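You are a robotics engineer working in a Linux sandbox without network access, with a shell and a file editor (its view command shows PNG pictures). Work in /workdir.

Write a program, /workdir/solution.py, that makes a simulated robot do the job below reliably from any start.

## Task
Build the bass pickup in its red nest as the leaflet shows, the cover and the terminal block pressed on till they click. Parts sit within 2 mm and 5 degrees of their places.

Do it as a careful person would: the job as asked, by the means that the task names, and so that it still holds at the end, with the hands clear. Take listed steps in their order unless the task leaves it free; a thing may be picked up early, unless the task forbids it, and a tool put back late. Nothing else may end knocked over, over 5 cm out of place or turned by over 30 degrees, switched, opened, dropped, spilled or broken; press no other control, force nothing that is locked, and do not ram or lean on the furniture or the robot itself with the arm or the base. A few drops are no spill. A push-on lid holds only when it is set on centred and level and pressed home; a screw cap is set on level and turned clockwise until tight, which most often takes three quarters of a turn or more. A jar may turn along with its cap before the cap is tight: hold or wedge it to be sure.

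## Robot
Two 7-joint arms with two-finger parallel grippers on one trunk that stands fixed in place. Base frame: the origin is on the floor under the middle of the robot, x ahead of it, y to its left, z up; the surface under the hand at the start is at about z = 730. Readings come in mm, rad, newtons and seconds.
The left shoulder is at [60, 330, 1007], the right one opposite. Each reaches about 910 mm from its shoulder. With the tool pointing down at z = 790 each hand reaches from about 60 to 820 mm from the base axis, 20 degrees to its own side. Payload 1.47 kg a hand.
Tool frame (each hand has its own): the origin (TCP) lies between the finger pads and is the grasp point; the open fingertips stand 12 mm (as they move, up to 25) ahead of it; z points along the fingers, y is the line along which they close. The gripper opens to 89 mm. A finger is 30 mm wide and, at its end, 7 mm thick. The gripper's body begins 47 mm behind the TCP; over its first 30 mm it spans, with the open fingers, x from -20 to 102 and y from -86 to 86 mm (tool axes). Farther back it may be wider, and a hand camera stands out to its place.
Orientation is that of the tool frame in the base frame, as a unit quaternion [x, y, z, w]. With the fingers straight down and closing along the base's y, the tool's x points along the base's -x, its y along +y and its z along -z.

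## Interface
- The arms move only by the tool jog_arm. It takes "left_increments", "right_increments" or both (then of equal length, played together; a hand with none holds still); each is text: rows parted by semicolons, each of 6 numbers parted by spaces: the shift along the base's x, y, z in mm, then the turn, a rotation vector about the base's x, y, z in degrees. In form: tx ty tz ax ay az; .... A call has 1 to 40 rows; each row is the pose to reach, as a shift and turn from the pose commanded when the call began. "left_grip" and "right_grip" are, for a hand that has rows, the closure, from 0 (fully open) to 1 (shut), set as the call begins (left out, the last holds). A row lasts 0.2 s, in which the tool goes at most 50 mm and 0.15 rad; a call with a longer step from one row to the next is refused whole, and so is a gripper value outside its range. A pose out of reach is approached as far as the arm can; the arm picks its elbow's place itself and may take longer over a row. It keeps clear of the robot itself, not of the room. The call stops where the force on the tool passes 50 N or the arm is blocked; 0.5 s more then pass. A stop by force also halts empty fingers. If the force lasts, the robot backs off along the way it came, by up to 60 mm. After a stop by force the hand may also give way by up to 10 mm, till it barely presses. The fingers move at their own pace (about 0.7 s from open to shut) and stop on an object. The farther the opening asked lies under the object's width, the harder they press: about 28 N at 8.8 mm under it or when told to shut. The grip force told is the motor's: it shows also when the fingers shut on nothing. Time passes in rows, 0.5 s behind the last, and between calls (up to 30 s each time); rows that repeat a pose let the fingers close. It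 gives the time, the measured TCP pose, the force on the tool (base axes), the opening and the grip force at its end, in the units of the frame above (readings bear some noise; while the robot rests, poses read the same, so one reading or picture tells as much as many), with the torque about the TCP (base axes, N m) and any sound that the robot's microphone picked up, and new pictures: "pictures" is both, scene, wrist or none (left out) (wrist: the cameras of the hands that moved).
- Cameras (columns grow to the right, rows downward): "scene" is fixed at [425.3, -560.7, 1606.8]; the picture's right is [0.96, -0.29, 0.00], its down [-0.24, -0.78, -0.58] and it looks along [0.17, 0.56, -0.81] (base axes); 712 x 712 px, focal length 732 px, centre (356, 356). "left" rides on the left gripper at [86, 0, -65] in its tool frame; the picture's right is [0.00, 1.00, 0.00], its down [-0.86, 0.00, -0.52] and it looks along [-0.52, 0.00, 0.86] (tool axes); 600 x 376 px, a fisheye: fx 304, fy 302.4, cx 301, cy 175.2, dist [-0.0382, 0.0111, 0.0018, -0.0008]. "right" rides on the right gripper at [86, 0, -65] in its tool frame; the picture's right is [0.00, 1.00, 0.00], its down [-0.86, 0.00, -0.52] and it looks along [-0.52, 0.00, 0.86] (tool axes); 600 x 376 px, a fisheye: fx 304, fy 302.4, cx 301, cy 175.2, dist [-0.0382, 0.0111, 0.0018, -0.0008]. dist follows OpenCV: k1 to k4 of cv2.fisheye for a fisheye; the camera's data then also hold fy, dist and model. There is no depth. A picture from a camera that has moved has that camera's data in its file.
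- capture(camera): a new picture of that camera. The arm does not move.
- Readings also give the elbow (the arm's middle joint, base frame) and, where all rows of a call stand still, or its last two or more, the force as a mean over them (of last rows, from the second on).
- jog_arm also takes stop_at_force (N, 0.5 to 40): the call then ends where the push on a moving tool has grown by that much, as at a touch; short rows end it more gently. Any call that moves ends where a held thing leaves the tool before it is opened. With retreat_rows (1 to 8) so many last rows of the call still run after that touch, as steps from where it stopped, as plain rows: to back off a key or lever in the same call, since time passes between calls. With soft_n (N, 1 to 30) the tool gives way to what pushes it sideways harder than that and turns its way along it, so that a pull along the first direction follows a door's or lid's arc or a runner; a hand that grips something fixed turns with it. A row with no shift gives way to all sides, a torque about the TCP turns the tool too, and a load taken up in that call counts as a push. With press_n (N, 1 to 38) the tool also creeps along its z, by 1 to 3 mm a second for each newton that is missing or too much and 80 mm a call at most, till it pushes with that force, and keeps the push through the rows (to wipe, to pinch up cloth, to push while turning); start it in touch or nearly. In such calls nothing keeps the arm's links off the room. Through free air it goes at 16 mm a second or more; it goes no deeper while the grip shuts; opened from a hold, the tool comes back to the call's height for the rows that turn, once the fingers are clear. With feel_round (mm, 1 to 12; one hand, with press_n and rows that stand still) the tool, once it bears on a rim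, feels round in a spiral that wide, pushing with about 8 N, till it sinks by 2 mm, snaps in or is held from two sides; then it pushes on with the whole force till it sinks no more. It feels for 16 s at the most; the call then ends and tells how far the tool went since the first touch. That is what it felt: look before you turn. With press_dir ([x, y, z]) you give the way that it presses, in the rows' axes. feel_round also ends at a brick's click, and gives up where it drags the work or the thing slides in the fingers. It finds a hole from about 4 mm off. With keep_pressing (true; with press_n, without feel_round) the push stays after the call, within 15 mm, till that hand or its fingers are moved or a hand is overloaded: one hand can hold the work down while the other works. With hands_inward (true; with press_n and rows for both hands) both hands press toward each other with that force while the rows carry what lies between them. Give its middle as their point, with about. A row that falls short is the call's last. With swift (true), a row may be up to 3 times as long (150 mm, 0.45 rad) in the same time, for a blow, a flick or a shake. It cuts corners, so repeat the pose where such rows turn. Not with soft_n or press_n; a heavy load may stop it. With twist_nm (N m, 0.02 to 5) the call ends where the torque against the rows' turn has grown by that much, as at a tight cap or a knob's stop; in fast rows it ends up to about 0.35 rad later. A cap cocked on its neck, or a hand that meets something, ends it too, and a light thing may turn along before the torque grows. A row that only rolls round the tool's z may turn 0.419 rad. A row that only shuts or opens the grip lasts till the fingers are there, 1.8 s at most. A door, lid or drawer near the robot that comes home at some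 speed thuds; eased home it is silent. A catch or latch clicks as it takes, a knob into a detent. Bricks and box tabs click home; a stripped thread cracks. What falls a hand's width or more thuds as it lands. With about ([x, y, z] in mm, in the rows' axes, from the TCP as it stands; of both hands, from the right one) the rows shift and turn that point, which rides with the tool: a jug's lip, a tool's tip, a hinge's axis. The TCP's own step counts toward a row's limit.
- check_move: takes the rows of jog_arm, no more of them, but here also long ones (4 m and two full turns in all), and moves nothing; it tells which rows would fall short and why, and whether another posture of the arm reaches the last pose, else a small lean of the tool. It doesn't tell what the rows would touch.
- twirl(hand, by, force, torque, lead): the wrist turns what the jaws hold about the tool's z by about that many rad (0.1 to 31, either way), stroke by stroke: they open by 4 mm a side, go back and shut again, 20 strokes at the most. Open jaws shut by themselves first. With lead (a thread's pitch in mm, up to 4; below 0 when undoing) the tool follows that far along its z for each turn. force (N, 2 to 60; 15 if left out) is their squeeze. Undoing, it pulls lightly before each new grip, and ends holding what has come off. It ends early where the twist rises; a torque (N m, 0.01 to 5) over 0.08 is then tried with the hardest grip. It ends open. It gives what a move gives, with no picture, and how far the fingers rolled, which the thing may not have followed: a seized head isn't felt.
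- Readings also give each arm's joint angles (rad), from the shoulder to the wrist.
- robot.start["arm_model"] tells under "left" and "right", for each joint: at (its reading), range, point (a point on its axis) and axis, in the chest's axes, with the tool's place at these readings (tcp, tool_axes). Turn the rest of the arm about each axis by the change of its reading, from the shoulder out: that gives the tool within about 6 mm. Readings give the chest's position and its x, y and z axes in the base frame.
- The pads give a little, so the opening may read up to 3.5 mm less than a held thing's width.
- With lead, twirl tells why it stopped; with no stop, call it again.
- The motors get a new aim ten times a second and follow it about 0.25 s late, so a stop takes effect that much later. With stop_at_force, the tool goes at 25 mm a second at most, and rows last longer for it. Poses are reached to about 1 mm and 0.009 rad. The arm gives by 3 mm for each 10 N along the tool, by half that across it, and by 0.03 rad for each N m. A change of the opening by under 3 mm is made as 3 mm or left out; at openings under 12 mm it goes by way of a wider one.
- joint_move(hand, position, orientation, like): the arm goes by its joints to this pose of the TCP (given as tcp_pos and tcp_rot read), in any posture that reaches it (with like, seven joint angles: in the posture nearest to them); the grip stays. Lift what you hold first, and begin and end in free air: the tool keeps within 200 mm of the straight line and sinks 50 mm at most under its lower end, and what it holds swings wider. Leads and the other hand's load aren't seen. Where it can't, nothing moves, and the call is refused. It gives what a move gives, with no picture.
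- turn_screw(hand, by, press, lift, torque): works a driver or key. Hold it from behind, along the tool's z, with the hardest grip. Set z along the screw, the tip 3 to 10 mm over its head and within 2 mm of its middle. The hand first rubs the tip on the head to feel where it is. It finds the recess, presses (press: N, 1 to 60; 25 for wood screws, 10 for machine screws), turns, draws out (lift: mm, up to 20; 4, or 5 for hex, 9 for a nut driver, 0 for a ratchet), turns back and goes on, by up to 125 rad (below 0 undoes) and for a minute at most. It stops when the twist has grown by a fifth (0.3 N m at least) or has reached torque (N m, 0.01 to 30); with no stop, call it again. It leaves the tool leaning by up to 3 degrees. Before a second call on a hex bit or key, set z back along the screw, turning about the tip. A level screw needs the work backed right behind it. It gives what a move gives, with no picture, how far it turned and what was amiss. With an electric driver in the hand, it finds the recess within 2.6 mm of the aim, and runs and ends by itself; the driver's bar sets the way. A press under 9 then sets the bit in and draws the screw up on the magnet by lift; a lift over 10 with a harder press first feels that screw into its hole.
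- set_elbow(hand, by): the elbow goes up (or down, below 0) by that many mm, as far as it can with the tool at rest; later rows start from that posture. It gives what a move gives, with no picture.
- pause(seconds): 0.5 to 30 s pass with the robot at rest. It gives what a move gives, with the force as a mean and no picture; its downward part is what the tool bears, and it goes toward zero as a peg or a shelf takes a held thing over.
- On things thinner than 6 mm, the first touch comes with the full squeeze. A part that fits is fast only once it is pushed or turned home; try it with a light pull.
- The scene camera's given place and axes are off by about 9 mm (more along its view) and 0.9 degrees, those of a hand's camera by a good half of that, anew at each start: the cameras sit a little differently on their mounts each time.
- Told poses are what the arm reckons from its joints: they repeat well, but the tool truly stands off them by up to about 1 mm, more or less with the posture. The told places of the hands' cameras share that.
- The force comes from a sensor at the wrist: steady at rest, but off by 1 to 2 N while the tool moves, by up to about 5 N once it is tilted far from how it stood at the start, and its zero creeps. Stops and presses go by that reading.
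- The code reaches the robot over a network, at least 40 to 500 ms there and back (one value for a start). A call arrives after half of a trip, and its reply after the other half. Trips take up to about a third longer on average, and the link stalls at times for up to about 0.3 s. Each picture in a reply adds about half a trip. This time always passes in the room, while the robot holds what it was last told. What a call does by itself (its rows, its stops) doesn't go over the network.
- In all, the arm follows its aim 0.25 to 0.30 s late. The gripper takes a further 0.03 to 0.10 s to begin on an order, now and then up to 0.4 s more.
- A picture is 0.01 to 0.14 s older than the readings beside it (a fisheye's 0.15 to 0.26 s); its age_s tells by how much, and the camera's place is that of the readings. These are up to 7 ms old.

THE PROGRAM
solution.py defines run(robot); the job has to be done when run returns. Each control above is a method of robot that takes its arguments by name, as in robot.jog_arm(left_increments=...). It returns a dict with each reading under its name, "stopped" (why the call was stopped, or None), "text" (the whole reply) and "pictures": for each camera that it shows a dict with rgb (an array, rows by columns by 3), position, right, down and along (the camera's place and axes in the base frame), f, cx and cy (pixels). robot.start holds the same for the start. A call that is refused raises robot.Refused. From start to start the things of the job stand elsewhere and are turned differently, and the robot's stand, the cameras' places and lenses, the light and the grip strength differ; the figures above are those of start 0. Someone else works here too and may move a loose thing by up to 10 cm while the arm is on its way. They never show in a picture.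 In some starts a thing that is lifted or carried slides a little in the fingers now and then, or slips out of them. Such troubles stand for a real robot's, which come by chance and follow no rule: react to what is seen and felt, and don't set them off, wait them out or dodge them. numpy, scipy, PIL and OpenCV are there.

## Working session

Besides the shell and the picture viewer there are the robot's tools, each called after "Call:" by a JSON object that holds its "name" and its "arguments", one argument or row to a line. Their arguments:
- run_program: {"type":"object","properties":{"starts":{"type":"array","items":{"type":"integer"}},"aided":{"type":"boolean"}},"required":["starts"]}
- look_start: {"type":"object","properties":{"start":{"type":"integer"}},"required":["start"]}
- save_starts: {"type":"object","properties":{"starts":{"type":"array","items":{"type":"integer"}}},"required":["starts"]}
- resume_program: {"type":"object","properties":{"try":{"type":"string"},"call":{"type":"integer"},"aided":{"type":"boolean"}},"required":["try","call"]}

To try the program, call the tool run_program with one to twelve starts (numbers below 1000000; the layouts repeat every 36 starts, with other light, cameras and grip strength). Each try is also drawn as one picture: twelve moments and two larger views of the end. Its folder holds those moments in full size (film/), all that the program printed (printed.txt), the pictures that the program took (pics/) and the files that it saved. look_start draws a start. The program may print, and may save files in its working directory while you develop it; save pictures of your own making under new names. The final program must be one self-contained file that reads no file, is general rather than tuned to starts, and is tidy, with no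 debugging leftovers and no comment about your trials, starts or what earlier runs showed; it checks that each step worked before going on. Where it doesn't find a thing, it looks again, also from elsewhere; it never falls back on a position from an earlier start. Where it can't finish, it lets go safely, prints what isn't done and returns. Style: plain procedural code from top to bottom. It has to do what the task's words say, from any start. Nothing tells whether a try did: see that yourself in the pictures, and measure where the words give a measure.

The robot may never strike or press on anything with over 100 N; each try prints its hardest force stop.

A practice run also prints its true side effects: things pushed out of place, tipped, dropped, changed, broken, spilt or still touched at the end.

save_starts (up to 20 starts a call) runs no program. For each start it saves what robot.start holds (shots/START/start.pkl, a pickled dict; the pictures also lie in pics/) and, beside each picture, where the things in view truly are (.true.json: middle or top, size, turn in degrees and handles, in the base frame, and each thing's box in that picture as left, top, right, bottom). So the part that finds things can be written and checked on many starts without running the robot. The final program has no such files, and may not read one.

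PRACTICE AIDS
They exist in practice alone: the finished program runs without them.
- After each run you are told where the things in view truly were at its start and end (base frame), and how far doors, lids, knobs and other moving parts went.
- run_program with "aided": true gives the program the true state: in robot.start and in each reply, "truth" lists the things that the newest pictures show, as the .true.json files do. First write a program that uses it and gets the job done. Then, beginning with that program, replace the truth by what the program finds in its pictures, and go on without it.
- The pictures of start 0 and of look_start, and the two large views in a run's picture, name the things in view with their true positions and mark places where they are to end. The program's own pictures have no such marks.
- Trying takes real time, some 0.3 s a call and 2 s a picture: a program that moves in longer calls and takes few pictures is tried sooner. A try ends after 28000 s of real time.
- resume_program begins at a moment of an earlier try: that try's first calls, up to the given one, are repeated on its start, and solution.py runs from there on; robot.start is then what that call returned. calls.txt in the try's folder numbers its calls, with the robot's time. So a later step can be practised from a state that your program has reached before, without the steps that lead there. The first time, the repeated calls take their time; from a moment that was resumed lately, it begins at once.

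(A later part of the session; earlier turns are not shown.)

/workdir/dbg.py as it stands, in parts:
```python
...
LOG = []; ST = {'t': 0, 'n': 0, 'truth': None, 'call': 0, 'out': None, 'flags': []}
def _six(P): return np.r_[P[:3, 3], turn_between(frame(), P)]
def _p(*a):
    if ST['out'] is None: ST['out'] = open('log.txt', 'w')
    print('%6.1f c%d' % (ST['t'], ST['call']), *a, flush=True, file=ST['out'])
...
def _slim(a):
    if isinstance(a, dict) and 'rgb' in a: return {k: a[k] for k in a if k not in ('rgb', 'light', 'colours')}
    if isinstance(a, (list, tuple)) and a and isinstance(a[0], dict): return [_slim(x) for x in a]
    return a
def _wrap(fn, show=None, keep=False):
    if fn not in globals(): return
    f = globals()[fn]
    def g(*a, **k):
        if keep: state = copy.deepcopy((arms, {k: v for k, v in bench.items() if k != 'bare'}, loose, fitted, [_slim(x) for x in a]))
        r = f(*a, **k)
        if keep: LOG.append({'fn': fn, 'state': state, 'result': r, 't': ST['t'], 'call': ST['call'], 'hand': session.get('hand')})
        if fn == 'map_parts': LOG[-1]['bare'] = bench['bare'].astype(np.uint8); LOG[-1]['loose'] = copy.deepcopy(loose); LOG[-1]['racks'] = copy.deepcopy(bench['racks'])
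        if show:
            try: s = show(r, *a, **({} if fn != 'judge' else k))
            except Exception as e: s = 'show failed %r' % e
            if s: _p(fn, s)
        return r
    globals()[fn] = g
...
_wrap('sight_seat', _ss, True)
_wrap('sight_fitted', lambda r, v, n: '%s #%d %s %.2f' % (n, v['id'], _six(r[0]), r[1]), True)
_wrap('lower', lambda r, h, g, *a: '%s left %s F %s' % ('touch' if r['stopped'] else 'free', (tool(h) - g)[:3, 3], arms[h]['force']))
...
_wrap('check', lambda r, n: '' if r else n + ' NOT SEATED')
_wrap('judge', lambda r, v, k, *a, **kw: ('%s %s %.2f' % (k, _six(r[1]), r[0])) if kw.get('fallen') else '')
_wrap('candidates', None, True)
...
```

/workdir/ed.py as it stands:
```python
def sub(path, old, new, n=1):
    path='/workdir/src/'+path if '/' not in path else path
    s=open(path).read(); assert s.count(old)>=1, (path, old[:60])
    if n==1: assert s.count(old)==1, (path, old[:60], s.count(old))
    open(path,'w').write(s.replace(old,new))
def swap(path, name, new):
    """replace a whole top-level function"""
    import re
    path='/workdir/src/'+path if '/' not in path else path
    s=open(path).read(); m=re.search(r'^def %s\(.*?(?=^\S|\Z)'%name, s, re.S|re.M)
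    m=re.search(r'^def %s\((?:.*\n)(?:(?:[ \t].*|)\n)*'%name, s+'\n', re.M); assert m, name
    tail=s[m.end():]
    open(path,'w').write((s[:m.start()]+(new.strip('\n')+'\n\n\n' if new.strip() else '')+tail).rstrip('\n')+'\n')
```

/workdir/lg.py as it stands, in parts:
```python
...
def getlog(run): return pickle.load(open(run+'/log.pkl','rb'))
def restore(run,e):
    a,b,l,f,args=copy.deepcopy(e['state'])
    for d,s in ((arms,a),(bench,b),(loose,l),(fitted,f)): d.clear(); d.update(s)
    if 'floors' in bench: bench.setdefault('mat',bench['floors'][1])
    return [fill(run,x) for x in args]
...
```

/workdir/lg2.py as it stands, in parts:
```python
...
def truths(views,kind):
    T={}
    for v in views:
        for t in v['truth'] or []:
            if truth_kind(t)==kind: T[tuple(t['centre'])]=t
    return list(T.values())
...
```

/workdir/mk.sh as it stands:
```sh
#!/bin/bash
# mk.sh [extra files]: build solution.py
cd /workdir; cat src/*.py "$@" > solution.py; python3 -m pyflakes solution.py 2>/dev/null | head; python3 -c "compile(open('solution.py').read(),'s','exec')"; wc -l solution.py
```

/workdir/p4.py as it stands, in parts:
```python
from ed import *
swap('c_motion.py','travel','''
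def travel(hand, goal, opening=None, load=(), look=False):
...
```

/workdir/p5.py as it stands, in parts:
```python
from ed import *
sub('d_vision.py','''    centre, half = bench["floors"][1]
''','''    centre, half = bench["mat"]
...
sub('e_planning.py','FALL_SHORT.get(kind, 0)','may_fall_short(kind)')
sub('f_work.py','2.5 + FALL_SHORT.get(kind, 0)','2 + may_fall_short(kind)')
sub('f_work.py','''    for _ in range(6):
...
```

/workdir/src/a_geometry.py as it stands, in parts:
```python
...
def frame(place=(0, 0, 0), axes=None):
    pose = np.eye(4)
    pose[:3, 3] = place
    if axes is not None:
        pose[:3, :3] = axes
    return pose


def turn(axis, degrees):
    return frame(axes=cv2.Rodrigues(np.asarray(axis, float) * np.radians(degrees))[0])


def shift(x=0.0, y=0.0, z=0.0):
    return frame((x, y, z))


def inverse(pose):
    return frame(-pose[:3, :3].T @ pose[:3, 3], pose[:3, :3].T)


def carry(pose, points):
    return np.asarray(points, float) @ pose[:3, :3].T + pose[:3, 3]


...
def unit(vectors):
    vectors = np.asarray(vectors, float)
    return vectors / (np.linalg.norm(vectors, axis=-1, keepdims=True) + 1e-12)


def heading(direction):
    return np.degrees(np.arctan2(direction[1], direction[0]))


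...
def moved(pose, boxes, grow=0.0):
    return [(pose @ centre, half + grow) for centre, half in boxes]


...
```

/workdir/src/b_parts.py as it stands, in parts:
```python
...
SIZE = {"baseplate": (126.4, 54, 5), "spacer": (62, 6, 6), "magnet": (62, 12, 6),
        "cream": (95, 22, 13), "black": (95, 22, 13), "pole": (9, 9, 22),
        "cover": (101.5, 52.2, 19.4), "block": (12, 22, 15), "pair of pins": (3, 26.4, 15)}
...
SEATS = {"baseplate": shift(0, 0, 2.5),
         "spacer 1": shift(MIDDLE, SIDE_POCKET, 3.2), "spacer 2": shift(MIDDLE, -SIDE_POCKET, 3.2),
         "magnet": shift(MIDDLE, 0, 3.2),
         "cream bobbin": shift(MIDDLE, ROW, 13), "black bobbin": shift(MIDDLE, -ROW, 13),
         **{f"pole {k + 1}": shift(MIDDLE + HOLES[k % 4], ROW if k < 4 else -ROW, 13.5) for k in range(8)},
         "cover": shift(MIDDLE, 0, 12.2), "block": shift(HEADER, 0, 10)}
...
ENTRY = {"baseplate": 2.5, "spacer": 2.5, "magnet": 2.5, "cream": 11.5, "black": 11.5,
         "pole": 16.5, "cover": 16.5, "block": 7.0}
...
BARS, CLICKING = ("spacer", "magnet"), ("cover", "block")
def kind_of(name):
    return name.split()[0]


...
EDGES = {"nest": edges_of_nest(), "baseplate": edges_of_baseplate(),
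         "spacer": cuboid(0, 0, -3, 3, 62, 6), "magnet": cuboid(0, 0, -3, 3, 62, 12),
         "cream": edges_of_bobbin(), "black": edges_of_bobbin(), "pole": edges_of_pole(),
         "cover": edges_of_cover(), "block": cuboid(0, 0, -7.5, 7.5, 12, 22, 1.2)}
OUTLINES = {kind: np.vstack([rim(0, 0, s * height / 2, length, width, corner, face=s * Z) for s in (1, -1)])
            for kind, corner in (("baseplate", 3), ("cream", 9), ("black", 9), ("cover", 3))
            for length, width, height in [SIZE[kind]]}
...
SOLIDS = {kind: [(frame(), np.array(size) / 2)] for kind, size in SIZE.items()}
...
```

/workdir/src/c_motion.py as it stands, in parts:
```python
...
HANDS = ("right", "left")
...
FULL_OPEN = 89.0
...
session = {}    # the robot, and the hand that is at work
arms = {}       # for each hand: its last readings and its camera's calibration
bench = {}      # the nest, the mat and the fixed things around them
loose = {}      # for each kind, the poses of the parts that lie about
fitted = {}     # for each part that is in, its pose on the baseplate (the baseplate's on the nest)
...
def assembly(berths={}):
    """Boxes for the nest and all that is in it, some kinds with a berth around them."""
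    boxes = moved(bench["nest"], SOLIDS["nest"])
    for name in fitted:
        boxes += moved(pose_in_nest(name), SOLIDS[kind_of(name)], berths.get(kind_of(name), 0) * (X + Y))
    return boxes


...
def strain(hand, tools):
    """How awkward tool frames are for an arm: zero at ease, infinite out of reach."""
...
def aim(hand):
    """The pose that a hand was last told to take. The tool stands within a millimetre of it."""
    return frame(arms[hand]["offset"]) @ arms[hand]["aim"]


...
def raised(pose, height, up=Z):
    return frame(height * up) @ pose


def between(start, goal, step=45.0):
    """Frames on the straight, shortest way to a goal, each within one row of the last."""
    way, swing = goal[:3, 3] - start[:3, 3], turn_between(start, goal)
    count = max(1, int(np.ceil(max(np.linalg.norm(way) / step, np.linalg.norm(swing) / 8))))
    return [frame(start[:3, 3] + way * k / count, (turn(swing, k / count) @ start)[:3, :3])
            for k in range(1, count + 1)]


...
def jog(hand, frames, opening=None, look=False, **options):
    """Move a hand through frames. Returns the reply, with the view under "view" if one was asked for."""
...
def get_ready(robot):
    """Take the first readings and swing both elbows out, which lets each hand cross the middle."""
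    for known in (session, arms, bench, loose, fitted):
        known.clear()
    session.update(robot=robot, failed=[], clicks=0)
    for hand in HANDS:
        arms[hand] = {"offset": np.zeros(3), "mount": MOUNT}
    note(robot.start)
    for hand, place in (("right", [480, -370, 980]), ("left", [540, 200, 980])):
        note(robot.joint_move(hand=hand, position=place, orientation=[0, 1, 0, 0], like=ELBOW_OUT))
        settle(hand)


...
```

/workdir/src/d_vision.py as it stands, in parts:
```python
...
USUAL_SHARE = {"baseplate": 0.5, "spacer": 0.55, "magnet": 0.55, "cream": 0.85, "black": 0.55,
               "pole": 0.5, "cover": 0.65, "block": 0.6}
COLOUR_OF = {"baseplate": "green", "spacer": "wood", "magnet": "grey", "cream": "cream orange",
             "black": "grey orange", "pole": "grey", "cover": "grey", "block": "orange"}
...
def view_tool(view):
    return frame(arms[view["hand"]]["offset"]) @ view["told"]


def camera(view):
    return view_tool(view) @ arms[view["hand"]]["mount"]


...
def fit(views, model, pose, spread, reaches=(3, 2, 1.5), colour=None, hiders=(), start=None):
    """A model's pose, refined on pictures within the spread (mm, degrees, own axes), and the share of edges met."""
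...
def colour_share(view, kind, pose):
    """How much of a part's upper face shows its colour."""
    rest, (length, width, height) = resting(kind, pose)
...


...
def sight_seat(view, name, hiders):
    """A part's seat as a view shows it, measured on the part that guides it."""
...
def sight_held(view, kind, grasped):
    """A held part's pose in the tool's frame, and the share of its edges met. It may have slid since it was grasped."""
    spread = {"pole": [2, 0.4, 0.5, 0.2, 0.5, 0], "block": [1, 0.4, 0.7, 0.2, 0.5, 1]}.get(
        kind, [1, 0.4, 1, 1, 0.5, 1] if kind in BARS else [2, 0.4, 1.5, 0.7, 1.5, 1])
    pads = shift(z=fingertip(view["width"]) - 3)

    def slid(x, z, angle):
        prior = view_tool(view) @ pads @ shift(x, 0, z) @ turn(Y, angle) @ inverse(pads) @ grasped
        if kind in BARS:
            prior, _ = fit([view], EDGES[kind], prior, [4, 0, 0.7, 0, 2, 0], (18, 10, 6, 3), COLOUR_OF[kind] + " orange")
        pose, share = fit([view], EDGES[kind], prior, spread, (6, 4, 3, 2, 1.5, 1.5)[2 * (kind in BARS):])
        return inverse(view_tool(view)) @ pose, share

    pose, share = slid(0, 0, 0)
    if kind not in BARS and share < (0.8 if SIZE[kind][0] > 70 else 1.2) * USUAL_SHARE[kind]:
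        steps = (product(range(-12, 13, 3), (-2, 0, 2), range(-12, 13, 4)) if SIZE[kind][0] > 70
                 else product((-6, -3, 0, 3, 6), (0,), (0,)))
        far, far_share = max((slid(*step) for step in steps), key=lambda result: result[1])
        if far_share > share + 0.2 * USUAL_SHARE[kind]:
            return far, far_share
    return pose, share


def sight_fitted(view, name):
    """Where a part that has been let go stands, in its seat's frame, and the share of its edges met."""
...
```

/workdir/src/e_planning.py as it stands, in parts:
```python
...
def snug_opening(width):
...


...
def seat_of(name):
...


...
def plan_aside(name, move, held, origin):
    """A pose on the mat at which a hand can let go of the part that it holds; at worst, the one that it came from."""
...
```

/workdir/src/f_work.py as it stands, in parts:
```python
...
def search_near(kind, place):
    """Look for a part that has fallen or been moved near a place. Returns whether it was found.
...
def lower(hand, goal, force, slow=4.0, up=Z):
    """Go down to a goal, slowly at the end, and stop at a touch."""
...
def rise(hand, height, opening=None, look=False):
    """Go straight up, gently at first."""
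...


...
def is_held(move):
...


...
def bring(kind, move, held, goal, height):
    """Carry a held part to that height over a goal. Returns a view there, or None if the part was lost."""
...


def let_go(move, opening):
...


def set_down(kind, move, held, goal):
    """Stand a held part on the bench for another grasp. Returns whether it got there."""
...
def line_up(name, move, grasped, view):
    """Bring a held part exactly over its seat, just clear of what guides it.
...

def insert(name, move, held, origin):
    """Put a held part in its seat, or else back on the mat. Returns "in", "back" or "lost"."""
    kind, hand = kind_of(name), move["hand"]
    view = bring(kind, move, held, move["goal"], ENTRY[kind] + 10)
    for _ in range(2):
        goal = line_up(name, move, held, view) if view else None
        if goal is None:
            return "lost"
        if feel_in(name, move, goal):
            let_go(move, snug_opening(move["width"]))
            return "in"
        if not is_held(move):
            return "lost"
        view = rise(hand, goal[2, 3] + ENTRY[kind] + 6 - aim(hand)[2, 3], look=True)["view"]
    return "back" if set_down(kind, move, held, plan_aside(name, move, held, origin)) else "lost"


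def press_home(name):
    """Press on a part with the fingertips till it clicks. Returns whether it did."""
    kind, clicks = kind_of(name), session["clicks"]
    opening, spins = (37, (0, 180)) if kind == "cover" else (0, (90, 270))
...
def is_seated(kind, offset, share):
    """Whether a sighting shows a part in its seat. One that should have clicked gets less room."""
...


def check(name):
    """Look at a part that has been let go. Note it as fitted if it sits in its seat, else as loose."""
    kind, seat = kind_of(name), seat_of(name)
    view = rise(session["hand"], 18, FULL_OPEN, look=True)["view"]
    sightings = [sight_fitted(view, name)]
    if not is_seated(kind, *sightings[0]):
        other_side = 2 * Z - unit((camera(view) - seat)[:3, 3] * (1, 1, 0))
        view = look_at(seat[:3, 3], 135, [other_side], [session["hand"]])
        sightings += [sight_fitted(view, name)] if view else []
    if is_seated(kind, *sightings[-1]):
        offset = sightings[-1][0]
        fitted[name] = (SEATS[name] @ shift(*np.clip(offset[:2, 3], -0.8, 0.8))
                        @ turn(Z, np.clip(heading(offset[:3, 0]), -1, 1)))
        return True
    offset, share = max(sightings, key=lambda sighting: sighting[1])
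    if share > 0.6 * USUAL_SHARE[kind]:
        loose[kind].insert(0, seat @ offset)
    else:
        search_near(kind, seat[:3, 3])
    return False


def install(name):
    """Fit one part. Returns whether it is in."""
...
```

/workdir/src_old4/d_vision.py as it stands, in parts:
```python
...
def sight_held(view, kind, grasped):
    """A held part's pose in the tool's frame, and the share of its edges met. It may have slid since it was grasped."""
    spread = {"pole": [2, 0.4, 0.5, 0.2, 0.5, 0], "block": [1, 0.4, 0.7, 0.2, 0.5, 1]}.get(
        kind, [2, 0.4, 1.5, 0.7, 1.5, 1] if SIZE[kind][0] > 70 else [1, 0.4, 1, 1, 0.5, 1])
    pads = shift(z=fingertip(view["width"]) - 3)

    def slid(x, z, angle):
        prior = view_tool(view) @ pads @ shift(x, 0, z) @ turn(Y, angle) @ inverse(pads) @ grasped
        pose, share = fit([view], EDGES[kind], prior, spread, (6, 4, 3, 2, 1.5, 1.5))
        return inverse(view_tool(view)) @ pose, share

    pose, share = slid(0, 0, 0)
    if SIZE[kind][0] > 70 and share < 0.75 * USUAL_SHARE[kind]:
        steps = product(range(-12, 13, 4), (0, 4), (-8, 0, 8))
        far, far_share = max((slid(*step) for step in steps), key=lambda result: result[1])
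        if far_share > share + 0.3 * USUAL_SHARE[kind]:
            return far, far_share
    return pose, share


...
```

View /workdir/v/a.png

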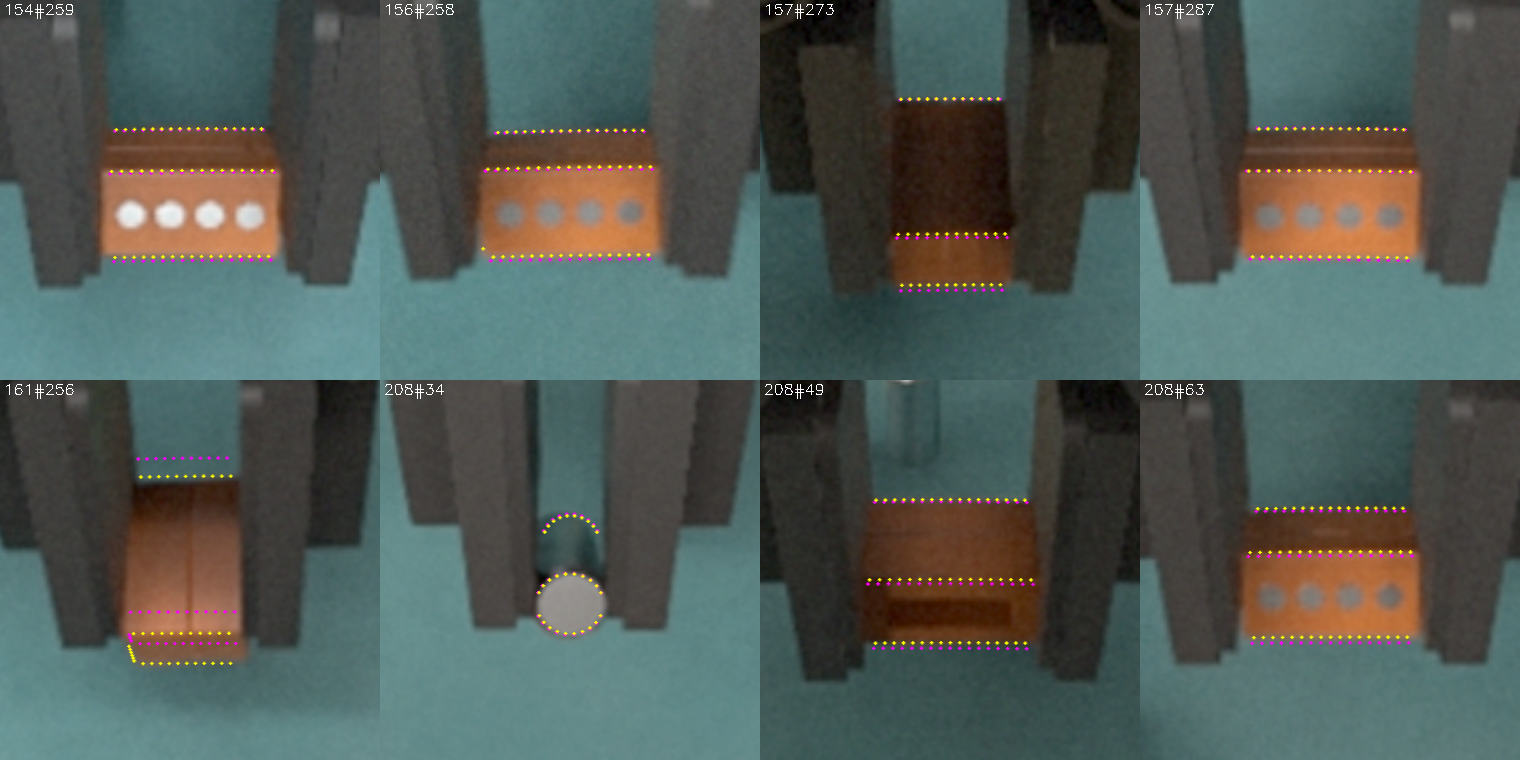

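```bash
cd /workdir && python3 - <<'EOF'
from ed import *
sub('d_vision.py','[4, 0, 0.7, 0, 2, 0], (18, 10, 6, 3)','[4, 0, 0.4, 0, 1, 0], (18, 10, 6, 3)')
sub('d_vision.py','share < (0.8 if SIZE[kind][0] > 70 else 1.2) * USUAL_SHARE[kind]:','share < 0.8 * USUAL_SHARE[kind]:')
sub('d_vision.py','product((-6, -3, 0, 3, 6), (0,), (0,)))','product((-6, -3, 0, 3, 6), (-2, 0, 2), (0,)))')
sub('d_vision.py','far_share > share + 0.2 * USUAL_SHARE[kind]','far_share > share + 0.3 * USUAL_SHARE[kind]')
EOF
python3 t50.py spacer magnet pole block | grep -v "^21[679]#"; cat > t51.py <<'EOF'
exec(open('/workdir/lg2.py').read())
def fitted_cases(kinds):
    for d in sorted(glob.glob('/workdir/runs/0[12][0-9]_*')):
        if not glob.glob(d+'/log.pkl') or int(d[14:17])<13: continue
        for e in getlog(d):
            if e['fn']=='sight_fitted' and kind_of(e['state'][4][1]) in kinds: yield d,e
def true_offset(v,name):
    k=kind_of(name); S=seat_of(name); T=truths([v],k)
    if not T: return None,None
    t=min(T,key=lambda t:np.linalg.norm(S[:3,3]-t['centre'])); return carry(inverse(S),t['centre']),t
#main
rows=[]
for d,e in fitted_cases(BARS):
    v,name=restore(d,e); k=kind_of(name)
    if d[-3:]=='151': continue
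    off,t=true_offset(v,name); P,sh=sight_fitted(v,name)
    good=off is not None and np.abs(off).max()<2.6 and min(t['tilt']%90,-t['tilt']%90)<4
    rows.append((good,is_seated(k,P,sh),'%s#%d%s %.2f z%.1f'%(d[-3:],v['id'],k[0],sh,P[2,3]),off,t and t['tilt']))
print(' | '.join(r[2] for r in rows if r[0] and r[1]))
for r in rows:
    if not(r[0] and r[1]): print(r[0],r[1],r[2],r[3] if r[3] is None else r[3].round(1),r[4])
EOF
python3 t51.py
```

```text
161#256 block [ 3.4 -1.3 -0. ] 0.71 was 0.61
161#283 block [ 2.3 -0.  -2.7] 0.65 was 0.53
182#21 pole [ 3.1  0.  -0.2] 0.43 was 0.43
187#34 pole [ 1.9 -0.  -6.2] 0.63 was 0.37
222#119 spacer [-4.8  0.   0. ] 0.33 was 0.51
222#144 spacer [-5.9  0.  -0.3] 0.40 was 0.64
spacer 34 >1.5mm: [0.   0.   0.   0.   0.24 0.   0.06 0.74] shares [0.33 0.4  0.41 0.41 0.45]
magnet 11 >1.5mm: [0.   0.   0.   0.   0.   0.   0.27 0.18] shares [0.42 0.44 0.47 0.49 0.56]
pole 33 >1.5mm: [0.   0.   0.24 0.24 0.42 0.58 0.52 0.24] shares [0.29 0.36 0.38 0.39 0.42]
block 28 >1.5mm: [0.04 0.   0.46 0.25 0.04 0.07 0.   0.07] shares [0.42 0.55 0.56 0.56 0.57]
149#42s 0.58 z-0.2 | 149#56s 0.53 z-0.2 | 149#70m 0.65 z-1.3 | 150#52s 0.50 z-0.7 | 150#66s 0.57 z-1.3 | 150#80m 0.53 z-0.9 | 153#57s 0.56 z-0.9 | 153#72s 0.60 z-0.8 | 153#86m 0.53 z-2.6 | 154#42s 0.55 z-0.2 | 154#72m 0.39 z0.6 | 155#43s 0.59 z-0.6 | 155#57s 0.68 z-3.1 | 155#71m 0.53 z-0.6 | 156#44s 0.55 z-1.6 | 156#58s 0.52 z-0.9 | 156#72m 0.61 z-1.9 | 157#59s 0.57 z0.4 | 157#80s 0.53 z-1.4 | 157#97m 0.56 z0.3 | 159#42s 0.61 z-1.1 | 159#56s 0.58 z-0.0 | 159#70m 0.63 z-1.4 | 160#57s 0.53 z1.2 | 160#89m 0.60 z-0.1 | 161#52s 0.56 z-0.9 | 161#66s 0.59 z-0.2 | 161#80m 0.67 z-1.1 | 162#42s 0.59 z0.1 | 162#56s 0.57 z-0.8 | 162#70m 0.54 z-0.8 | 219#112s 0.62 z-2.4
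False True 154#58s 0.51 z0.7 [-1.4 -0.4  1.1] 44
False True 160#74s 0.53 z-0.2 [-2.7 -0.3  0.7] 0
False True 216#122s 0.72 z0.5 [-1.  -0.1  1.7] 118
False True 216#152s 0.70 z-3.9 [1.  0.3 2.7] 2
False False 216#181m 0.60 z3.0 [-1.   2.1  2.7] 16
False True 216#182m 0.66 z1.6 [-1.   2.1  2.7] 16
False True 217#76s 0.67 z-3.2 [-9.1  0.2  2.6] 90
False True 217#103s 0.61 z-0.4 [-0.1 -0.4  1.6] 118
False True 219#83s 0.53 z-3.4 [17.2 -0.9  2.5] 3
```

```bash
cd /workdir && python3 summ.py runs/016_start1{53,54,55,56,57,59,60,61,62} | grep "spacer\|magnet\|==" | sed 's/T([^)]*)//g; s/ x//g' | cut -c1-210; python3 summ.py runs/018_start21{6,7} | grep "spacer\|magnet\|==" | sed 's/T([^)]*)//g; s/ x//g; s/.*DROP//' | cut -c1-420
```

```text
== runs/016_start153
145 spacer 1 :  v0.1  h.53(1.3,0.3,-4.5) vT5.5 set_down spacer True v-0.6  h.60 h.63 v0.6 feel[-0.9,-0.5,0.1] in(-0.5,-0.5,-1.0/0.0) fit(-0.1,0.1,-0.9;-0.0,-0.6).56
190 spacer 2 :  v-0.5  h.50 h.53 vT1.5 feel[-0.3,-0.6,-0.1]? in(-0.4,-0.4,-0.2/0.0) fit(-0.1,-0.2,-0.8;0.0,0.6).60
221 magnet :  v0.5  h.54(1.2,-2.0,-0.2) h.59 v1.2 feel[1.7,0.5,-2.0] in(1.8,0.8,-2.5/0.0) fit(-0.0,0.5,-2.6;-0.1,0.8).53
== runs/016_start154
141 spacer 1 :  v0.1  h.64 h.66 vT2.8 feel[0.4,0.8,-1.9] in(0.4,0.7,-0.8/0.0) fit(-0.1,-0.1,-0.2;-0.0,0.1).55
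191 spacer 2 :  v-0.1  h.51 h.61(-0.7,-3.3,-0.7) h.58(3.4,-0.3,-0.5) h.72 v0.3 feel[-1.8,3.7,-0.6]? in(-1.1,3.6,-4.8/0.0) fit(0.0,0.1,0.7;-0.0,0.5).51
225 magnet :  v0.4  h.64 h.65 vT2.3 feel[-1.2,1.7,-2.1] in(-0.5,1.2,-1.1/0.0) fit(-0.3,-0.0,0.6;-0.0,-0.6).39
== runs/016_start155
143 spacer 1 :  v0.5  h.55 h.60 vT2.3 feel[0.6,0.2,-2.2] in(0.9,0.1,-1.6/0.0) fit(-0.1,0.3,-0.6;-0.0,0.3).59
188 spacer 2 :  v-0.0  h.68(1.6,0.1,-0.1) h.67 v0.2 feel[1.4,1.0,0.1]? in(1.4,0.5,-2.1/0.0) fit(-0.0,0.1,-3.1;0.0,0.2).68
225 magnet :  v-0.1  h.65 h.64 v-0.1 feel[0.9,1.2,-0.1] in(1.0,1.9,-1.4/0.0) fit(-0.4,0.3,-0.6;-0.0,0.3).53
== runs/016_start156
163 spacer 1 :  v-0.1  h.64 h.54 vT3.2 feel[-1.0,-0.6,0.3] in(-0.4,-1.0,0.4/0.0) fit(0.0,-0.2,-1.6;0.1,0.7).55
207 spacer 2 :  v-0.4  h.50 h.56 vT1.9 feel[-0.8,-0.5,0.0] in(-1.2,-0.8,0.1/0.0) fit(-0.2,-0.1,-0.9;0.0,0.4).52
241 magnet :  v-0.0  h.51 h.53 v1.2 feel[0.3,-0.3,-0.1] in(0.6,-0.7,-0.4/0.0) fit(-0.2,-0.3,-1.9;0.0,1.2).61
== runs/016_start157
163 spacer 1 :  v-0.1  h.59 vT4.3 set_down spacer True v-0.2  h.57 h.60 v1.7 feel[-0.5,-2.1,-1.7] in(0.1,-2.0,-1.4/0.0) fit(0.2,-0.3,0.4;0.1,0.9).57
219 spacer 2 :  v-0.3  h.56(-0.2,0.8,-5.1) h.68 vT4.3 feel[0.8,0.2,-0.1] feel[-1.7,0.4,0.0] NOTIN(-1.2,1.1,2.5/0.0) h.69 h.77 vT2.7 feel[1.4,-0.7,0.1] in(1.6,-0.9,1.0/0.0) fit(0.4,0.0,-1.4;0.0,0.8).53
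262 magnet :  v-0.3  h.54 h.51(-2.7,-1.2,0.2) h.59 vT3.5 feel[-1.6,-2.0,0.0] feel[1.6,-0.4,-1.2] in(-0.0,-2.7,0.3/0.0) fit(0.4,-0.1,0.3;0.0,1.0).56
== runs/016_start159
130 spacer 1 :  v-0.1  h.63 h.62 vT3.2 feel[-1.2,0.0,-2.4] in(-0.9,-0.0,-0.9/0.0) fit(-0.1,-0.2,-1.1;0.0,-0.1).61
159 spacer 2 :  v-0.0  h.62 h.62 vT2.2 feel[-0.9,1.8,-1.9] in(-0.6,1.4,-1.2/0.0) fit(-0.1,0.3,-0.1;-0.0,-0.3).58
199 magnet :  v-0.1  h.57 h.60 vT1.9 feel[-0.3,-0.4,-1.8]? in(-0.3,-0.3,-1.5/0.0) fit(-0.3,-0.2,-1.4;-0.1,0.2).63
== runs/016_start160
187 spacer 1 :  v-0.1  h.50(1.5,0.2,-4.6) vT6.3 set_down spacer True v0.1  h.63 h.69 vT2.2 feel[-1.5,1.9,-1.2]? in(-1.2,2.3,-1.2/0.0) fit(-0.2,-0.1,1.2;0.0,-1.8).53
224 spacer 2 :  v-0.2  h.44(0.5,0.8,-5.0) h.60(0.2,0.8,-5.0) h.63(-0.6,-2.5,-0.0) h.75 vT3.0 feel[-1.6,1.5,-0.4] in(-1.9,1.4,0.9/0.0) fit(-0.7,-0.1,-0.2;0.0,0.3).53
264 magnet :  v0.0  h.49(-3.0,-1.1,0.1) h.56 vT2.4 feel[-0.8,-3.2,-2.4] in(-0.5,-3.5,-1.5/0.0) fit(0.4,-0.3,-0.1;0.1,0.3).60
== runs/016_start161
158 spacer 1 :  v0.1  !the held thing left the tool! insert spacer 1 lost search_near spacer True [670.29 338.26 7 v0.1  h.69 h.71 v1.1 feel[0.8,0.2,-0.1] in(0.9,-0.1,-0.6/0.0) fit(0.1,-0.2,-0.9;-0.0,-0.1).56
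203 spacer 2 :  v0.1  h.55(-1.4,0.2,4.7) h.64 vT2.5 feel[-0.7,1.0,-0.5]? in(-0.7,1.2,0.4/0.0) fit(-0.1,-0.1,-0.2;0.1,0.3).59
234 magnet :  v-0.3  h.64 h.60 vT0.6 feel[-0.2,-1.1,0.0] in(-0.3,-1.1,-1.0/0.0) fit(-0.3,0.1,-1.1;0.1,0.7).67
== runs/016_start162
130 spacer 1 :  v-0.6  h.77 h.70 v0.8 feel[0.9,0.7,-0.2] in(1.2,0.8,-0.6/0.0) fit(-0.2,-0.2,0.1;0.0,-0.1).59
170 spacer 2 :  v-0.1  h.64 h.65 vT1.9 feel[-0.9,0.2,-1.4]? in(-0.7,0.1,-1.1/0.0) fit(-0.1,-0.3,-0.8;0.0,0.6).57
199 magnet :  v0.1  h.58 h.63 vT2.0 feel[0.4,1.5,-1.8] in(0.5,1.0,-1.2/0.0) fit(-0.2,-0.0,-0.8;-0.0,0.4).54
== runs/018_start216
 at [ 651.18 -100.01  823.27] insert spacer 1 lost search_near spacer True [ 621.63 -120.84 vT7.4  search_near spacer True [ 621.77 -120.79 vT7.3  search_near spacer True [ 621.54 -120.9  noplan vT8.2 search_near spacer True [ 621.82 -120.78 v-0.3  h.55 h.53 vT3.8 feel[-3.1,2.2,-0.3]? feel[-3.2,-3.5,-0.1]? NOTIN(-6.2,-1.2,1.7/0.0) h.50 h.59 vT2.4 feel[-1.0,-1.2,-0.1] in(-0.8,-0.9,0.7/0.0) fit(0.1,0.9,0.5;-0.1,0.5).72
 at [684.54 -35.68 826.13] insert spacer 2 lost search_near spacer True [691.72  42.29 7 v-0.3  h.17 h.21 vT2.5 feel[-2.2,-3.5,-0.8]? in(-2.0,-3.2,-1.7/0.0) fit(-0.0,0.3,-3.9;-0.1,-0.6).70
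 at [697.29 -32.19 827.19] insert magnet lost search_near magnet True [686.71  44.01 7 v-0.1  h.62 h.60 v0.6 feel[-2.9,5.1,0.1]? feel[5.2,-6.3,0.1]? in(2.6,-1.7,-0.4/0.0) fit(-0.7,0.4,3.0;-0.1,-0.4).60 fit(0.2,0.5,1.6;-0.1,0.1).66
== runs/018_start217
 at [673.22  83.84 824.22] insert spacer 1 lost search_near spacer True [676.67 161.61 7 v0.3  h.16 h.40 h.21 vT5.1 feel[-0.7,-2.4,-1.3]? feel[-4.9,1.6,-0.1]? NOTIN(-5.8,-0.4,1.5/0.0) h.28 h.29 h.32 vT2.9 feel[-0.2,-2.5,-0.1]? in(0.3,-2.2,1.1/0.0) fit(0.4,0.1,-3.2;-0.0,1.1).67
 at [632.21  82.91 822.64] insert spacer 2 lost search_near spacer True [604.58 185.72 7 v-0.1  h.49 h.54 vT1.0 feel[-1.0,0.4,-0.3] in(-0.3,0.3,-0.9/0.0) fit(0.0,-0.7,-0.4;0.1,-0.2).61
 at [652.34  83.37 823.07] insert magnet lost search_near magnet True [640.7   10.44 7 noplan noplan vT3.4 search_near magnet True [641.26  10.47 7 v0.1  search_near magnet True [642.06  12.83 7NONE search_near magnet True [642.19  12.62 7NONE search_near magnet True [642.14  12.16 7 vT4.4  search_near magnet True [642.54  12.1  7NONE search_near magnet True [641.28  12.02 7NONE search_near magnet True [642.25  12.73
```

```bash
cd /workdir && python3 - <<'EOF'
from ed import *
swap('d_vision.py','sight_fitted','''def aligned(view, name):
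    """A view with its camera's place mended so that it shows a part's seat where that is known to be."""
    mend = seat_of(name) @ inverse(sight_seat(view, name, moved(seat_of(name), SOLIDS[kind_of(name)], 1.0)))
    return {**view, "told": frame(-arms[view["hand"]]["offset"]) @ mend @ view_tool(view)}


def sight_fitted(views, name):
    """Where a part that has been let go stands, in its seat's frame, and the share of its edges met."""
    kind, seat, hiders = kind_of(name), seat_of(name), moved(frame(), assembly(), -0.4)
    views = [aligned(view, name) for view in views]
    model, spread = (OUTLINES["disc"], [0.3, 0.3, 5, 0, 0, 0]) if kind == "pole" else (EDGES[kind], [0.7, 0.7, 4, 1, 3, 1])
    starts = [raised(seat, height) for height in np.arange(0, ENTRY[kind] + 1, 2.0)]
    if kind in BARS:
        spread = [4, 2, 3, 20, 3, 3]
        starts += [fit(views, OUTLINES[kind], raised(seat, 1.5) @ turn(X, bank), spread, (14, 8, 4, 3), COLOUR_OF[kind], hiders)[0]
                   for bank in (0, -22, 22, 45)]
    pose, share = max((fit(views, model, seat, spread, (4, 3, 2, 1.5, 1.5), None, hiders, start) for start in starts),
                      key=lambda result: result[1])
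    return inverse(seat) @ pose, share * min(max(colour_share(view, kind, pose) for view in views) / 0.4, 1)
''')
swap('f_work.py','check','''def check(name):
    """Look at a part that has been let go. Note it as fitted if it sits in its seat, else as loose."""
    kind, seat, hands = kind_of(name), seat_of(name), [session["hand"]]
    views = [rise(session["hand"], 18, FULL_OPEN, look=True)["view"]]
    if kind in BARS:
        views += filter(None, [look_at(seat[:3, 3], 125, [Z + side * 0.8 * seat[:3, 1] for side in (1, -1)], hands)])
    sightings = [sight_fitted(views, name)]
    if not is_seated(kind, *sightings[0]):
        other_side = 2 * Z - unit((camera(views[-1]) - seat)[:3, 3] * (1, 1, 0))
        view = look_at(seat[:3, 3], 135, [other_side], hands)
        sightings += [sight_fitted(views * (kind in BARS) + [view], name)] if view else []
    if is_seated(kind, *sightings[-1]):
        offset = sightings[-1][0]
        fitted[name] = (SEATS[name] @ shift(*np.clip(offset[:2, 3], -0.8, 0.8))
                        @ turn(Z, np.clip(heading(offset[:3, 0]), -1, 1)))
        return True
    offset, share = max(sightings, key=lambda sighting: sighting[1])
    if share > 0.6 * USUAL_SHARE[kind]:
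        loose[kind].insert(0, seat @ offset)
    else:
        search_near(kind, seat[:3, 3])
    return False
''')
sub('/workdir/dbg.py',"'%s #%d %s %.2f' % (n, v['id'], _six(r[0]), r[1]), True)","'%s #%d %s %.2f' % (n, v[-1]['id'], _six(r[0]), r[1]), True)")
sub('/workdir/dbg.py',"if kw.get('fallen') else '')","if kw.get('fallen') else '', 'fallen')")
sub('/workdir/dbg.py',"    def g(*a, **k):\n        if keep:","    def g(*a, **k):\n        keep = keeping is True or (keeping and k.get(keeping))\n        if keep:")
sub('/workdir/dbg.py',"def _wrap(fn, show=None, keep=False):","def _wrap(fn, show=None, keeping=False):")
EOF
cat > miss.py <<'EOF'


# ---- development only: let bars go badly on purpose, and take both flank views
MISS = {'rng': None, 'left': {}}
_feel_in1, _check1, _install1 = feel_in, check, install
def install(name):
    if name == 'cream bobbin': raise RuntimeError('test ends')
    return _install1(name)
def feel_in(name, move, goal):
    if MISS['rng'] is None: MISS['rng'] = np.random.default_rng(int(abs(bench['nest'][:3, 3].sum()) * 1e4) % 100000)
    rng, hand = MISS['rng'], move['hand']
    if kind_of(name) not in BARS or MISS['left'].setdefault(name, 2) == 0: return _feel_in1(name, move, goal)
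    MISS['left'][name] -= 1
    seat = seat_of(name); s = rng.choice([-1, 1]); how = rng.choice(['side', 'along', 'roll', 'yaw'], p=[0.25, 0.25, 0.35, 0.15])
    off = {'side': shift(0, s * rng.uniform(1.2, 2.5), 0), 'along': shift(s * rng.uniform(1.5, 7), 0, 0),
           'roll': turn(X, s * (rng.uniform(25, 45) if name != 'magnet' else 14)), 'yaw': turn(Z, s * rng.uniform(2, 5))}[how]
    bad = seat @ off @ inverse(seat) @ goal
    if strain(hand, bad) == np.inf: bad = seat @ inverse(off) @ inverse(seat) @ goal
    jog(hand, between(aim(hand), raised(aim(hand), 8), 4)); jog(hand, between(aim(hand), raised(bad, 12), 4))
    lower(hand, raised(bad, -2), 2.5, 9)
    _p('note', how, _six(off))
    return True
def check(name):
    if kind_of(name) not in BARS: return _check1(name)
    global look_at
    keep = look_at
    def both(point, distance, sights=(Z,), hands=HANDS, yaw=None):
        if len(sights) != 2 or distance != 125: return keep(point, distance, sights, hands, yaw)
        views = [keep(point, distance, sights, hands)]
        used = int((camera(views[0])[:3, 3] - point) @ (sights[1] - sights[0]) > 0)
        views.append(keep(point, distance, [sights[1 - used]], hands))
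        LOG.append({'fn': 'flanks', 'views': [_slim(v) for v in views if v]})
        return views[0]
    look_at = both
    try: return _check1(name)
    finally: look_at = keep
EOF
./mk.sh dbg.py miss.py
```

```text
1968 solution.py
```

```bash
cd /workdir && cat > t52.py <<'EOF'
exec(open('/workdir/lg2.py').read())
import collections
res=collections.defaultdict(list)
for d in sorted(glob.glob('/workdir/runs/01[3-8]_*')):
    if not glob.glob(d+'/log.pkl'): continue
    last=None
    for e in getlog(d):
        if e['fn']=='take': last=e
        if e['fn']!='sight_held': continue
        first,last=last is not None,None
        k=e['state'][4][1]
        if first and SIZE[k][0]>70:
            v,k,g=restore(d,e)[:3]; res[k].append((round(sight_held(v,k,g)[1],2),'%s#%d'%(d[-3:],v['id'])))
for k in res: print(k,len(res[k]),sorted(res[k])[:5],np.median([r[0] for r in res[k]]))
EOF
python3 t52.py
```

```text
baseplate 18 [(0.22, '151#37'), (0.41, '149#21'), (0.44, '157#22'), (0.45, '150#21'), (0.45, '159#21')] 0.46499999999999997
cream 18 [(0.82, '161#100'), (0.85, '160#110'), (0.86, '157#118'), (0.88, '149#91'), (0.88, '154#79')] 0.92
black 11 [(0.36, '150#104'), (0.38, '149#105'), (0.38, '153#121'), (0.39, '161#113'), (0.42, '159#90')] 0.44
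cover 7 [(0.5, '161#237'), (0.56, '159#214'), (0.6, '154#227'), (0.62, '157#253'), (0.63, '156#225')] 0.62
```

```bash
cd /workdir && python3 - <<'EOF'
from ed import *
swap('f_work.py','insert','''def insert(name, move, held, origin):
    """Put a held part in its seat, or else back on the mat. Returns "in", "back" or "lost".

    The first time that a part doesn't show in the fingers as it was grasped, it goes back at once."""
    kind, hand = kind_of(name), move["hand"]
    view = bring(kind, move, held, move["goal"], ENTRY[kind] + 10)
    askew = view and name not in session["askew"] and sight_held(view, kind, held)[1] < 0.6 * USUAL_SHARE[kind]
    session["askew"] += [name] if askew else []
    for _ in range(0 if askew else 2):
        goal = line_up(name, move, held, view) if view else None
        if goal is None:
            return "lost"
        if feel_in(name, move, goal):
            let_go(move, snug_opening(move["width"]))
            return "in"
        if not is_held(move):
            return "lost"
        view = rise(hand, goal[2, 3] + ENTRY[kind] + 6 - aim(hand)[2, 3], look=True)["view"]
    return "back" if set_down(kind, move, held, plan_aside(name, move, held, origin)) else "lost"
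''')
sub('c_motion.py','failed=[], clicks=0','failed=[], askew=[], clicks=0')
EOF
./mk.sh dbg.py miss.py
```

```text
1972 solution.py
```

Call:
{"name": "run_program", "arguments": {
  "starts": [230,233,237,243],
  "aided": true
}}

```text
start 230: the program ran to its end; ended at 310 s after 118 calls; force stops 0; side effects: none; picture: runs/020_start230/film.png
truly, at the start (base frame, mm): pickup baseplate middle [489.0, 156.0, 750.0], turned -123.0 degrees; bar magnet middle [627.0, 265.0, 751.0], turned -90.0 degrees; maple spacer middle [617.0, 365.0, 751.0], turned -90.0 degrees; maple spacer middle [657.0, 365.0, 751.0], turned -90.0 degrees; black coil bobbin middle [505.0, 284.0, 746.0], turned -4.0 degrees; cream coil bobbin middle [809.0, 403.0, 746.0], turned 6.0 degrees; pole piece middle [721.0, -302.0, 751.0], turned -88.0 degrees; pole piece middle [577.0, 50.0, 751.0], turned 128.0 degrees; pole piece middle [694.0, -300.0, 751.0], turned -40.0 degrees; pole piece middle [519.0, 33.0, 751.0], turned -15.0 degrees; pole piece middle [694.0, 183.0, 751.0], turned -90.0 degrees; pole piece middle [483.0, -20.0, 751.0], turned -144.0 degrees; pole piece middle [572.0, 82.0, 751.0], turned -30.0 degrees; pole piece middle [521.0, -259.0, 751.0], turned -54.0 degrees; pickup cover middle [602.0, -298.0, 750.0], turned -130.0 degrees; terminal block middle [745.0, -80.0, 746.0], turned -33.0 degrees
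truly, at the end (base frame, mm): pickup baseplate middle [652.0, 74.0, 772.0], turned -90.0 degrees; bar magnet middle [652.0, 84.0, 768.0], turned -90.0 degrees; maple spacer middle [673.0, 84.0, 769.0], turned -90.0 degrees; maple spacer middle [632.0, 84.0, 768.0], turned 90.0 degrees; black coil bobbin middle [505.0, 284.0, 746.0], turned -4.0 degrees; cream coil bobbin middle [809.0, 403.0, 746.0], turned 6.0 degrees; pole piece middle [721.0, -302.0, 751.0], turned -88.0 degrees; pole piece middle [577.0, 50.0, 751.0], turned 128.0 degrees; pole piece middle [694.0, -300.0, 751.0], turned -40.0 degrees; pole piece middle [519.0, 33.0, 751.0], turned -15.0 degrees; pole piece middle [694.0, 183.0, 751.0], turned -90.0 degrees; pole piece middle [483.0, -20.0, 751.0], turned -144.0 degrees; pole piece middle [572.0, 82.0, 751.0], turned -30.0 degrees; pole piece middle [521.0, -259.0, 751.0], turned -54.0 degrees; pickup cover middle [602.0, -298.0, 750.0], turned -130.0 degrees; terminal block middle [745.0, -80.0, 746.0], turned -33.0 degrees
Had to stop: test ends
Not done: cream bobbin, black bobbin, pole 1, pole 2, pole 3, pole 4, pole 5, pole 6, pole 7, pole 8, cover, block

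start 233: the program ran to its end; ended at 415 s after 144 calls; force stops 0; side effects: none; picture: runs/020_start233/film.png
truly, at the start (base frame, mm): pickup baseplate middle [493.0, -12.0, 746.0], turned -113.0 degrees; bar magnet middle [677.0, 265.0, 751.0], turned -90.0 degrees; maple spacer middle [667.0, 365.0, 751.0], turned -90.0 degrees; maple spacer middle [707.0, 365.0, 751.0], turned -90.0 degrees; black coil bobbin middle [800.0, 203.0, 746.0], turned -113.0 degrees; cream coil bobbin middle [909.0, 336.0, 746.0], turned -154.0 degrees; pole piece middle [623.0, -63.0, 751.0], turned 116.0 degrees; pole piece middle [652.0, -177.0, 751.0], turned -161.0 degrees; pole piece middle [716.0, -286.0, 751.0], turned -28.0 degrees; pole piece middle [724.0, -207.0, 751.0], turned -52.0 degrees; pole piece middle [617.0, -18.0, 751.0], turned -4.0 degrees; pole piece middle [753.0, -259.0, 751.0], turned -96.0 degrees; pole piece middle [608.0, 59.0, 751.0], turned 129.0 degrees; pole piece middle [584.0, -257.0, 751.0], turned 66.0 degrees; pickup cover middle [579.0, 145.0, 750.0], turned -130.0 degrees; terminal block middle [788.0, 34.0, 746.0], turned -111.0 degrees
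truly, at the end (base frame, mm): pickup baseplate middle [702.0, 74.0, 772.0], turned -90.0 degrees; bar magnet middle [677.0, 265.0, 751.0], turned -90.0 degrees; maple spacer middle [722.0, 84.0, 769.0], turned 90.0 degrees; maple spacer middle [707.0, 365.0, 751.0], turned -90.0 degrees; black coil bobbin middle [800.0, 203.0, 746.0], turned -113.0 degrees; cream coil bobbin middle [909.0, 336.0, 746.0], turned -154.0 degrees; pole piece middle [623.0, -63.0, 751.0], turned 116.0 degrees; pole piece middle [652.0, -177.0, 751.0], turned -161.0 degrees; pole piece middle [716.0, -286.0, 751.0], turned -28.0 degrees; pole piece middle [724.0, -207.0, 751.0], turned -52.0 degrees; pole piece middle [617.0, -18.0, 751.0], turned -4.0 degrees; pole piece middle [753.0, -259.0, 751.0], turned -96.0 degrees; pole piece middle [608.0, 59.0, 751.0], turned 129.0 degrees; pole piece middle [584.0, -257.0, 751.0], turned 66.0 degrees; pickup cover middle [579.0, 145.0, 750.0], turned -130.0 degrees; terminal block middle [788.0, 34.0, 746.0], turned -111.0 degrees
Not done: spacer 1, spacer 2, magnet, cream bobbin, black bobbin, pole 1, pole 2, pole 3, pole 4, pole 5, pole 6, pole 7, pole 8, cover, block

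start 237: the program ran to its end; ended at 352 s after 166 calls; force stops 0; side effects: none; picture: runs/020_start237/film.png
truly, at the start (base frame, mm): pickup baseplate middle [535.0, 281.0, 755.0], turned 110.0 degrees; bar magnet middle [627.0, 165.0, 751.0], turned -90.0 degrees; maple spacer middle [617.0, 265.0, 751.0], turned -90.0 degrees; maple spacer middle [657.0, 265.0, 751.0], turned -90.0 degrees; black coil bobbin middle [532.0, 46.0, 746.0], turned 140.0 degrees; cream coil bobbin middle [772.0, 252.0, 746.0], turned 88.0 degrees; pole piece middle [747.0, -4.0, 751.0], turned -69.0 degrees; pole piece middle [446.0, -201.0, 741.0], turned -152.0 degrees; pole piece middle [730.0, -299.0, 751.0], turned -52.0 degrees; pole piece middle [600.0, -184.0, 751.0], turned -91.0 degrees; pole piece middle [575.0, -118.0, 751.0], turned 139.0 degrees; pole piece middle [726.0, -136.0, 751.0], turned -103.0 degrees; pole piece middle [670.0, -193.0, 751.0], turned -132.0 degrees; pole piece middle [460.0, -103.0, 741.0], turned 150.0 degrees; pickup cover middle [725.0, -416.0, 750.0], turned 7.0 degrees; terminal block middle [463.0, -274.0, 737.0], turned -151.0 degrees
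truly, at the end (base frame, mm): pickup baseplate middle [652.0, -26.0, 772.0], turned -90.0 degrees; bar magnet middle [627.0, 165.0, 751.0], turned -90.0 degrees; maple spacer middle [672.0, -16.0, 769.0], turned 90.0 degrees; maple spacer middle [532.0, -32.0, 743.0], turned 180.0 degrees; black coil bobbin middle [532.0, 46.0, 746.0], turned 140.0 degrees; cream coil bobbin middle [772.0, 252.0, 746.0], turned 88.0 degrees; pole piece middle [747.0, -4.0, 751.0], turned -69.0 degrees; pole piece middle [446.0, -201.0, 741.0], turned -152.0 degrees; pole piece middle [730.0, -299.0, 751.0], turned -52.0 degrees; pole piece middle [600.0, -184.0, 751.0], turned -91.0 degrees; pole piece middle [575.0, -118.0, 751.0], turned 139.0 degrees; pole piece middle [726.0, -136.0, 751.0], turned -103.0 degrees; pole piece middle [460.0, -103.0, 741.0], turned 150.0 degrees; pickup cover middle [725.0, -416.0, 750.0], turned 7.0 degrees; terminal block middle [463.0, -274.0, 737.0], turned -151.0 degrees
Not done: spacer 1, spacer 2, magnet, cream bobbin, black bobbin, pole 1, pole 2, pole 3, pole 4, pole 5, pole 6, pole 7, pole 8, cover, block

start 243: the program ran to its end; ended at 351 s after 148 calls; force stops 0; side effects: none; picture: runs/020_start243/film.png
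truly, at the start (base frame, mm): pickup baseplate middle [516.0, 195.0, 757.0], turned 58.0 degrees; bar magnet middle [627.0, 165.0, 751.0], turned -90.0 degrees; maple spacer middle [617.0, 265.0, 751.0], turned -90.0 degrees; maple spacer middle [657.0, 265.0, 751.0], turned -90.0 degrees; black coil bobbin middle [692.0, 359.0, 746.0], turned -97.0 degrees; cream coil bobbin middle [823.0, 290.0, 746.0], turned 173.0 degrees; pole piece middle [576.0, -210.0, 751.0], turned -124.0 degrees; pole piece middle [650.0, -162.0, 751.0], turned -107.0 degrees; pole piece middle [445.0, -182.0, 741.0], turned 112.0 degrees; pole piece middle [456.0, -106.0, 741.0], turned 141.0 degrees; pole piece middle [485.0, -214.0, 751.0], turned -62.0 degrees; pole piece middle [458.0, -211.0, 741.0], turned 134.0 degrees; pole piece middle [494.0, -52.0, 751.0], turned 96.0 degrees; pole piece middle [581.0, -137.0, 751.0], turned -104.0 degrees; pickup cover middle [637.0, -411.0, 750.0], turned -21.0 degrees; terminal block middle [517.0, -119.0, 746.0], turned -128.0 degrees
truly, at the end (base frame, mm): pickup baseplate middle [653.0, -26.0, 772.0], turned -90.0 degrees; bar magnet middle [627.0, 165.0, 751.0], turned -90.0 degrees; maple spacer middle [672.0, -16.0, 768.0], turned -90.0 degrees; maple spacer middle [531.0, 0.0, 743.0], turned 180.0 degrees; cream coil bobbin middle [823.0, 290.0, 746.0], turned 173.0 degrees; pole piece middle [576.0, -210.0, 751.0], turned -124.0 degrees; pole piece middle [650.0, -162.0, 751.0], turned -107.0 degrees; pole piece middle [445.0, -182.0, 741.0], turned 112.0 degrees; pole piece middle [456.0, -106.0, 741.0], turned 141.0 degrees; pole piece middle [485.0, -214.0, 751.0], turned -62.0 degrees; pole piece middle [458.0, -211.0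, 741.0], turned 134.0 degrees; pole piece middle [494.0, -52.0, 751.0], turned 96.0 degrees; pole piece middle [581.0, -137.0, 751.0], turned -104.0 degrees; pickup cover middle [637.0, -411.0, 750.0], turned -21.0 degrees; terminal block middle [517.0, -119.0, 746.0], turned -128.0 degrees
Not done: spacer 1, spacer 2, magnet, cream bobbin, black bobbin, pole 1, pole 2, pole 3, pole 4, pole 5, pole 6, pole 7, pole 8, cover, block
```

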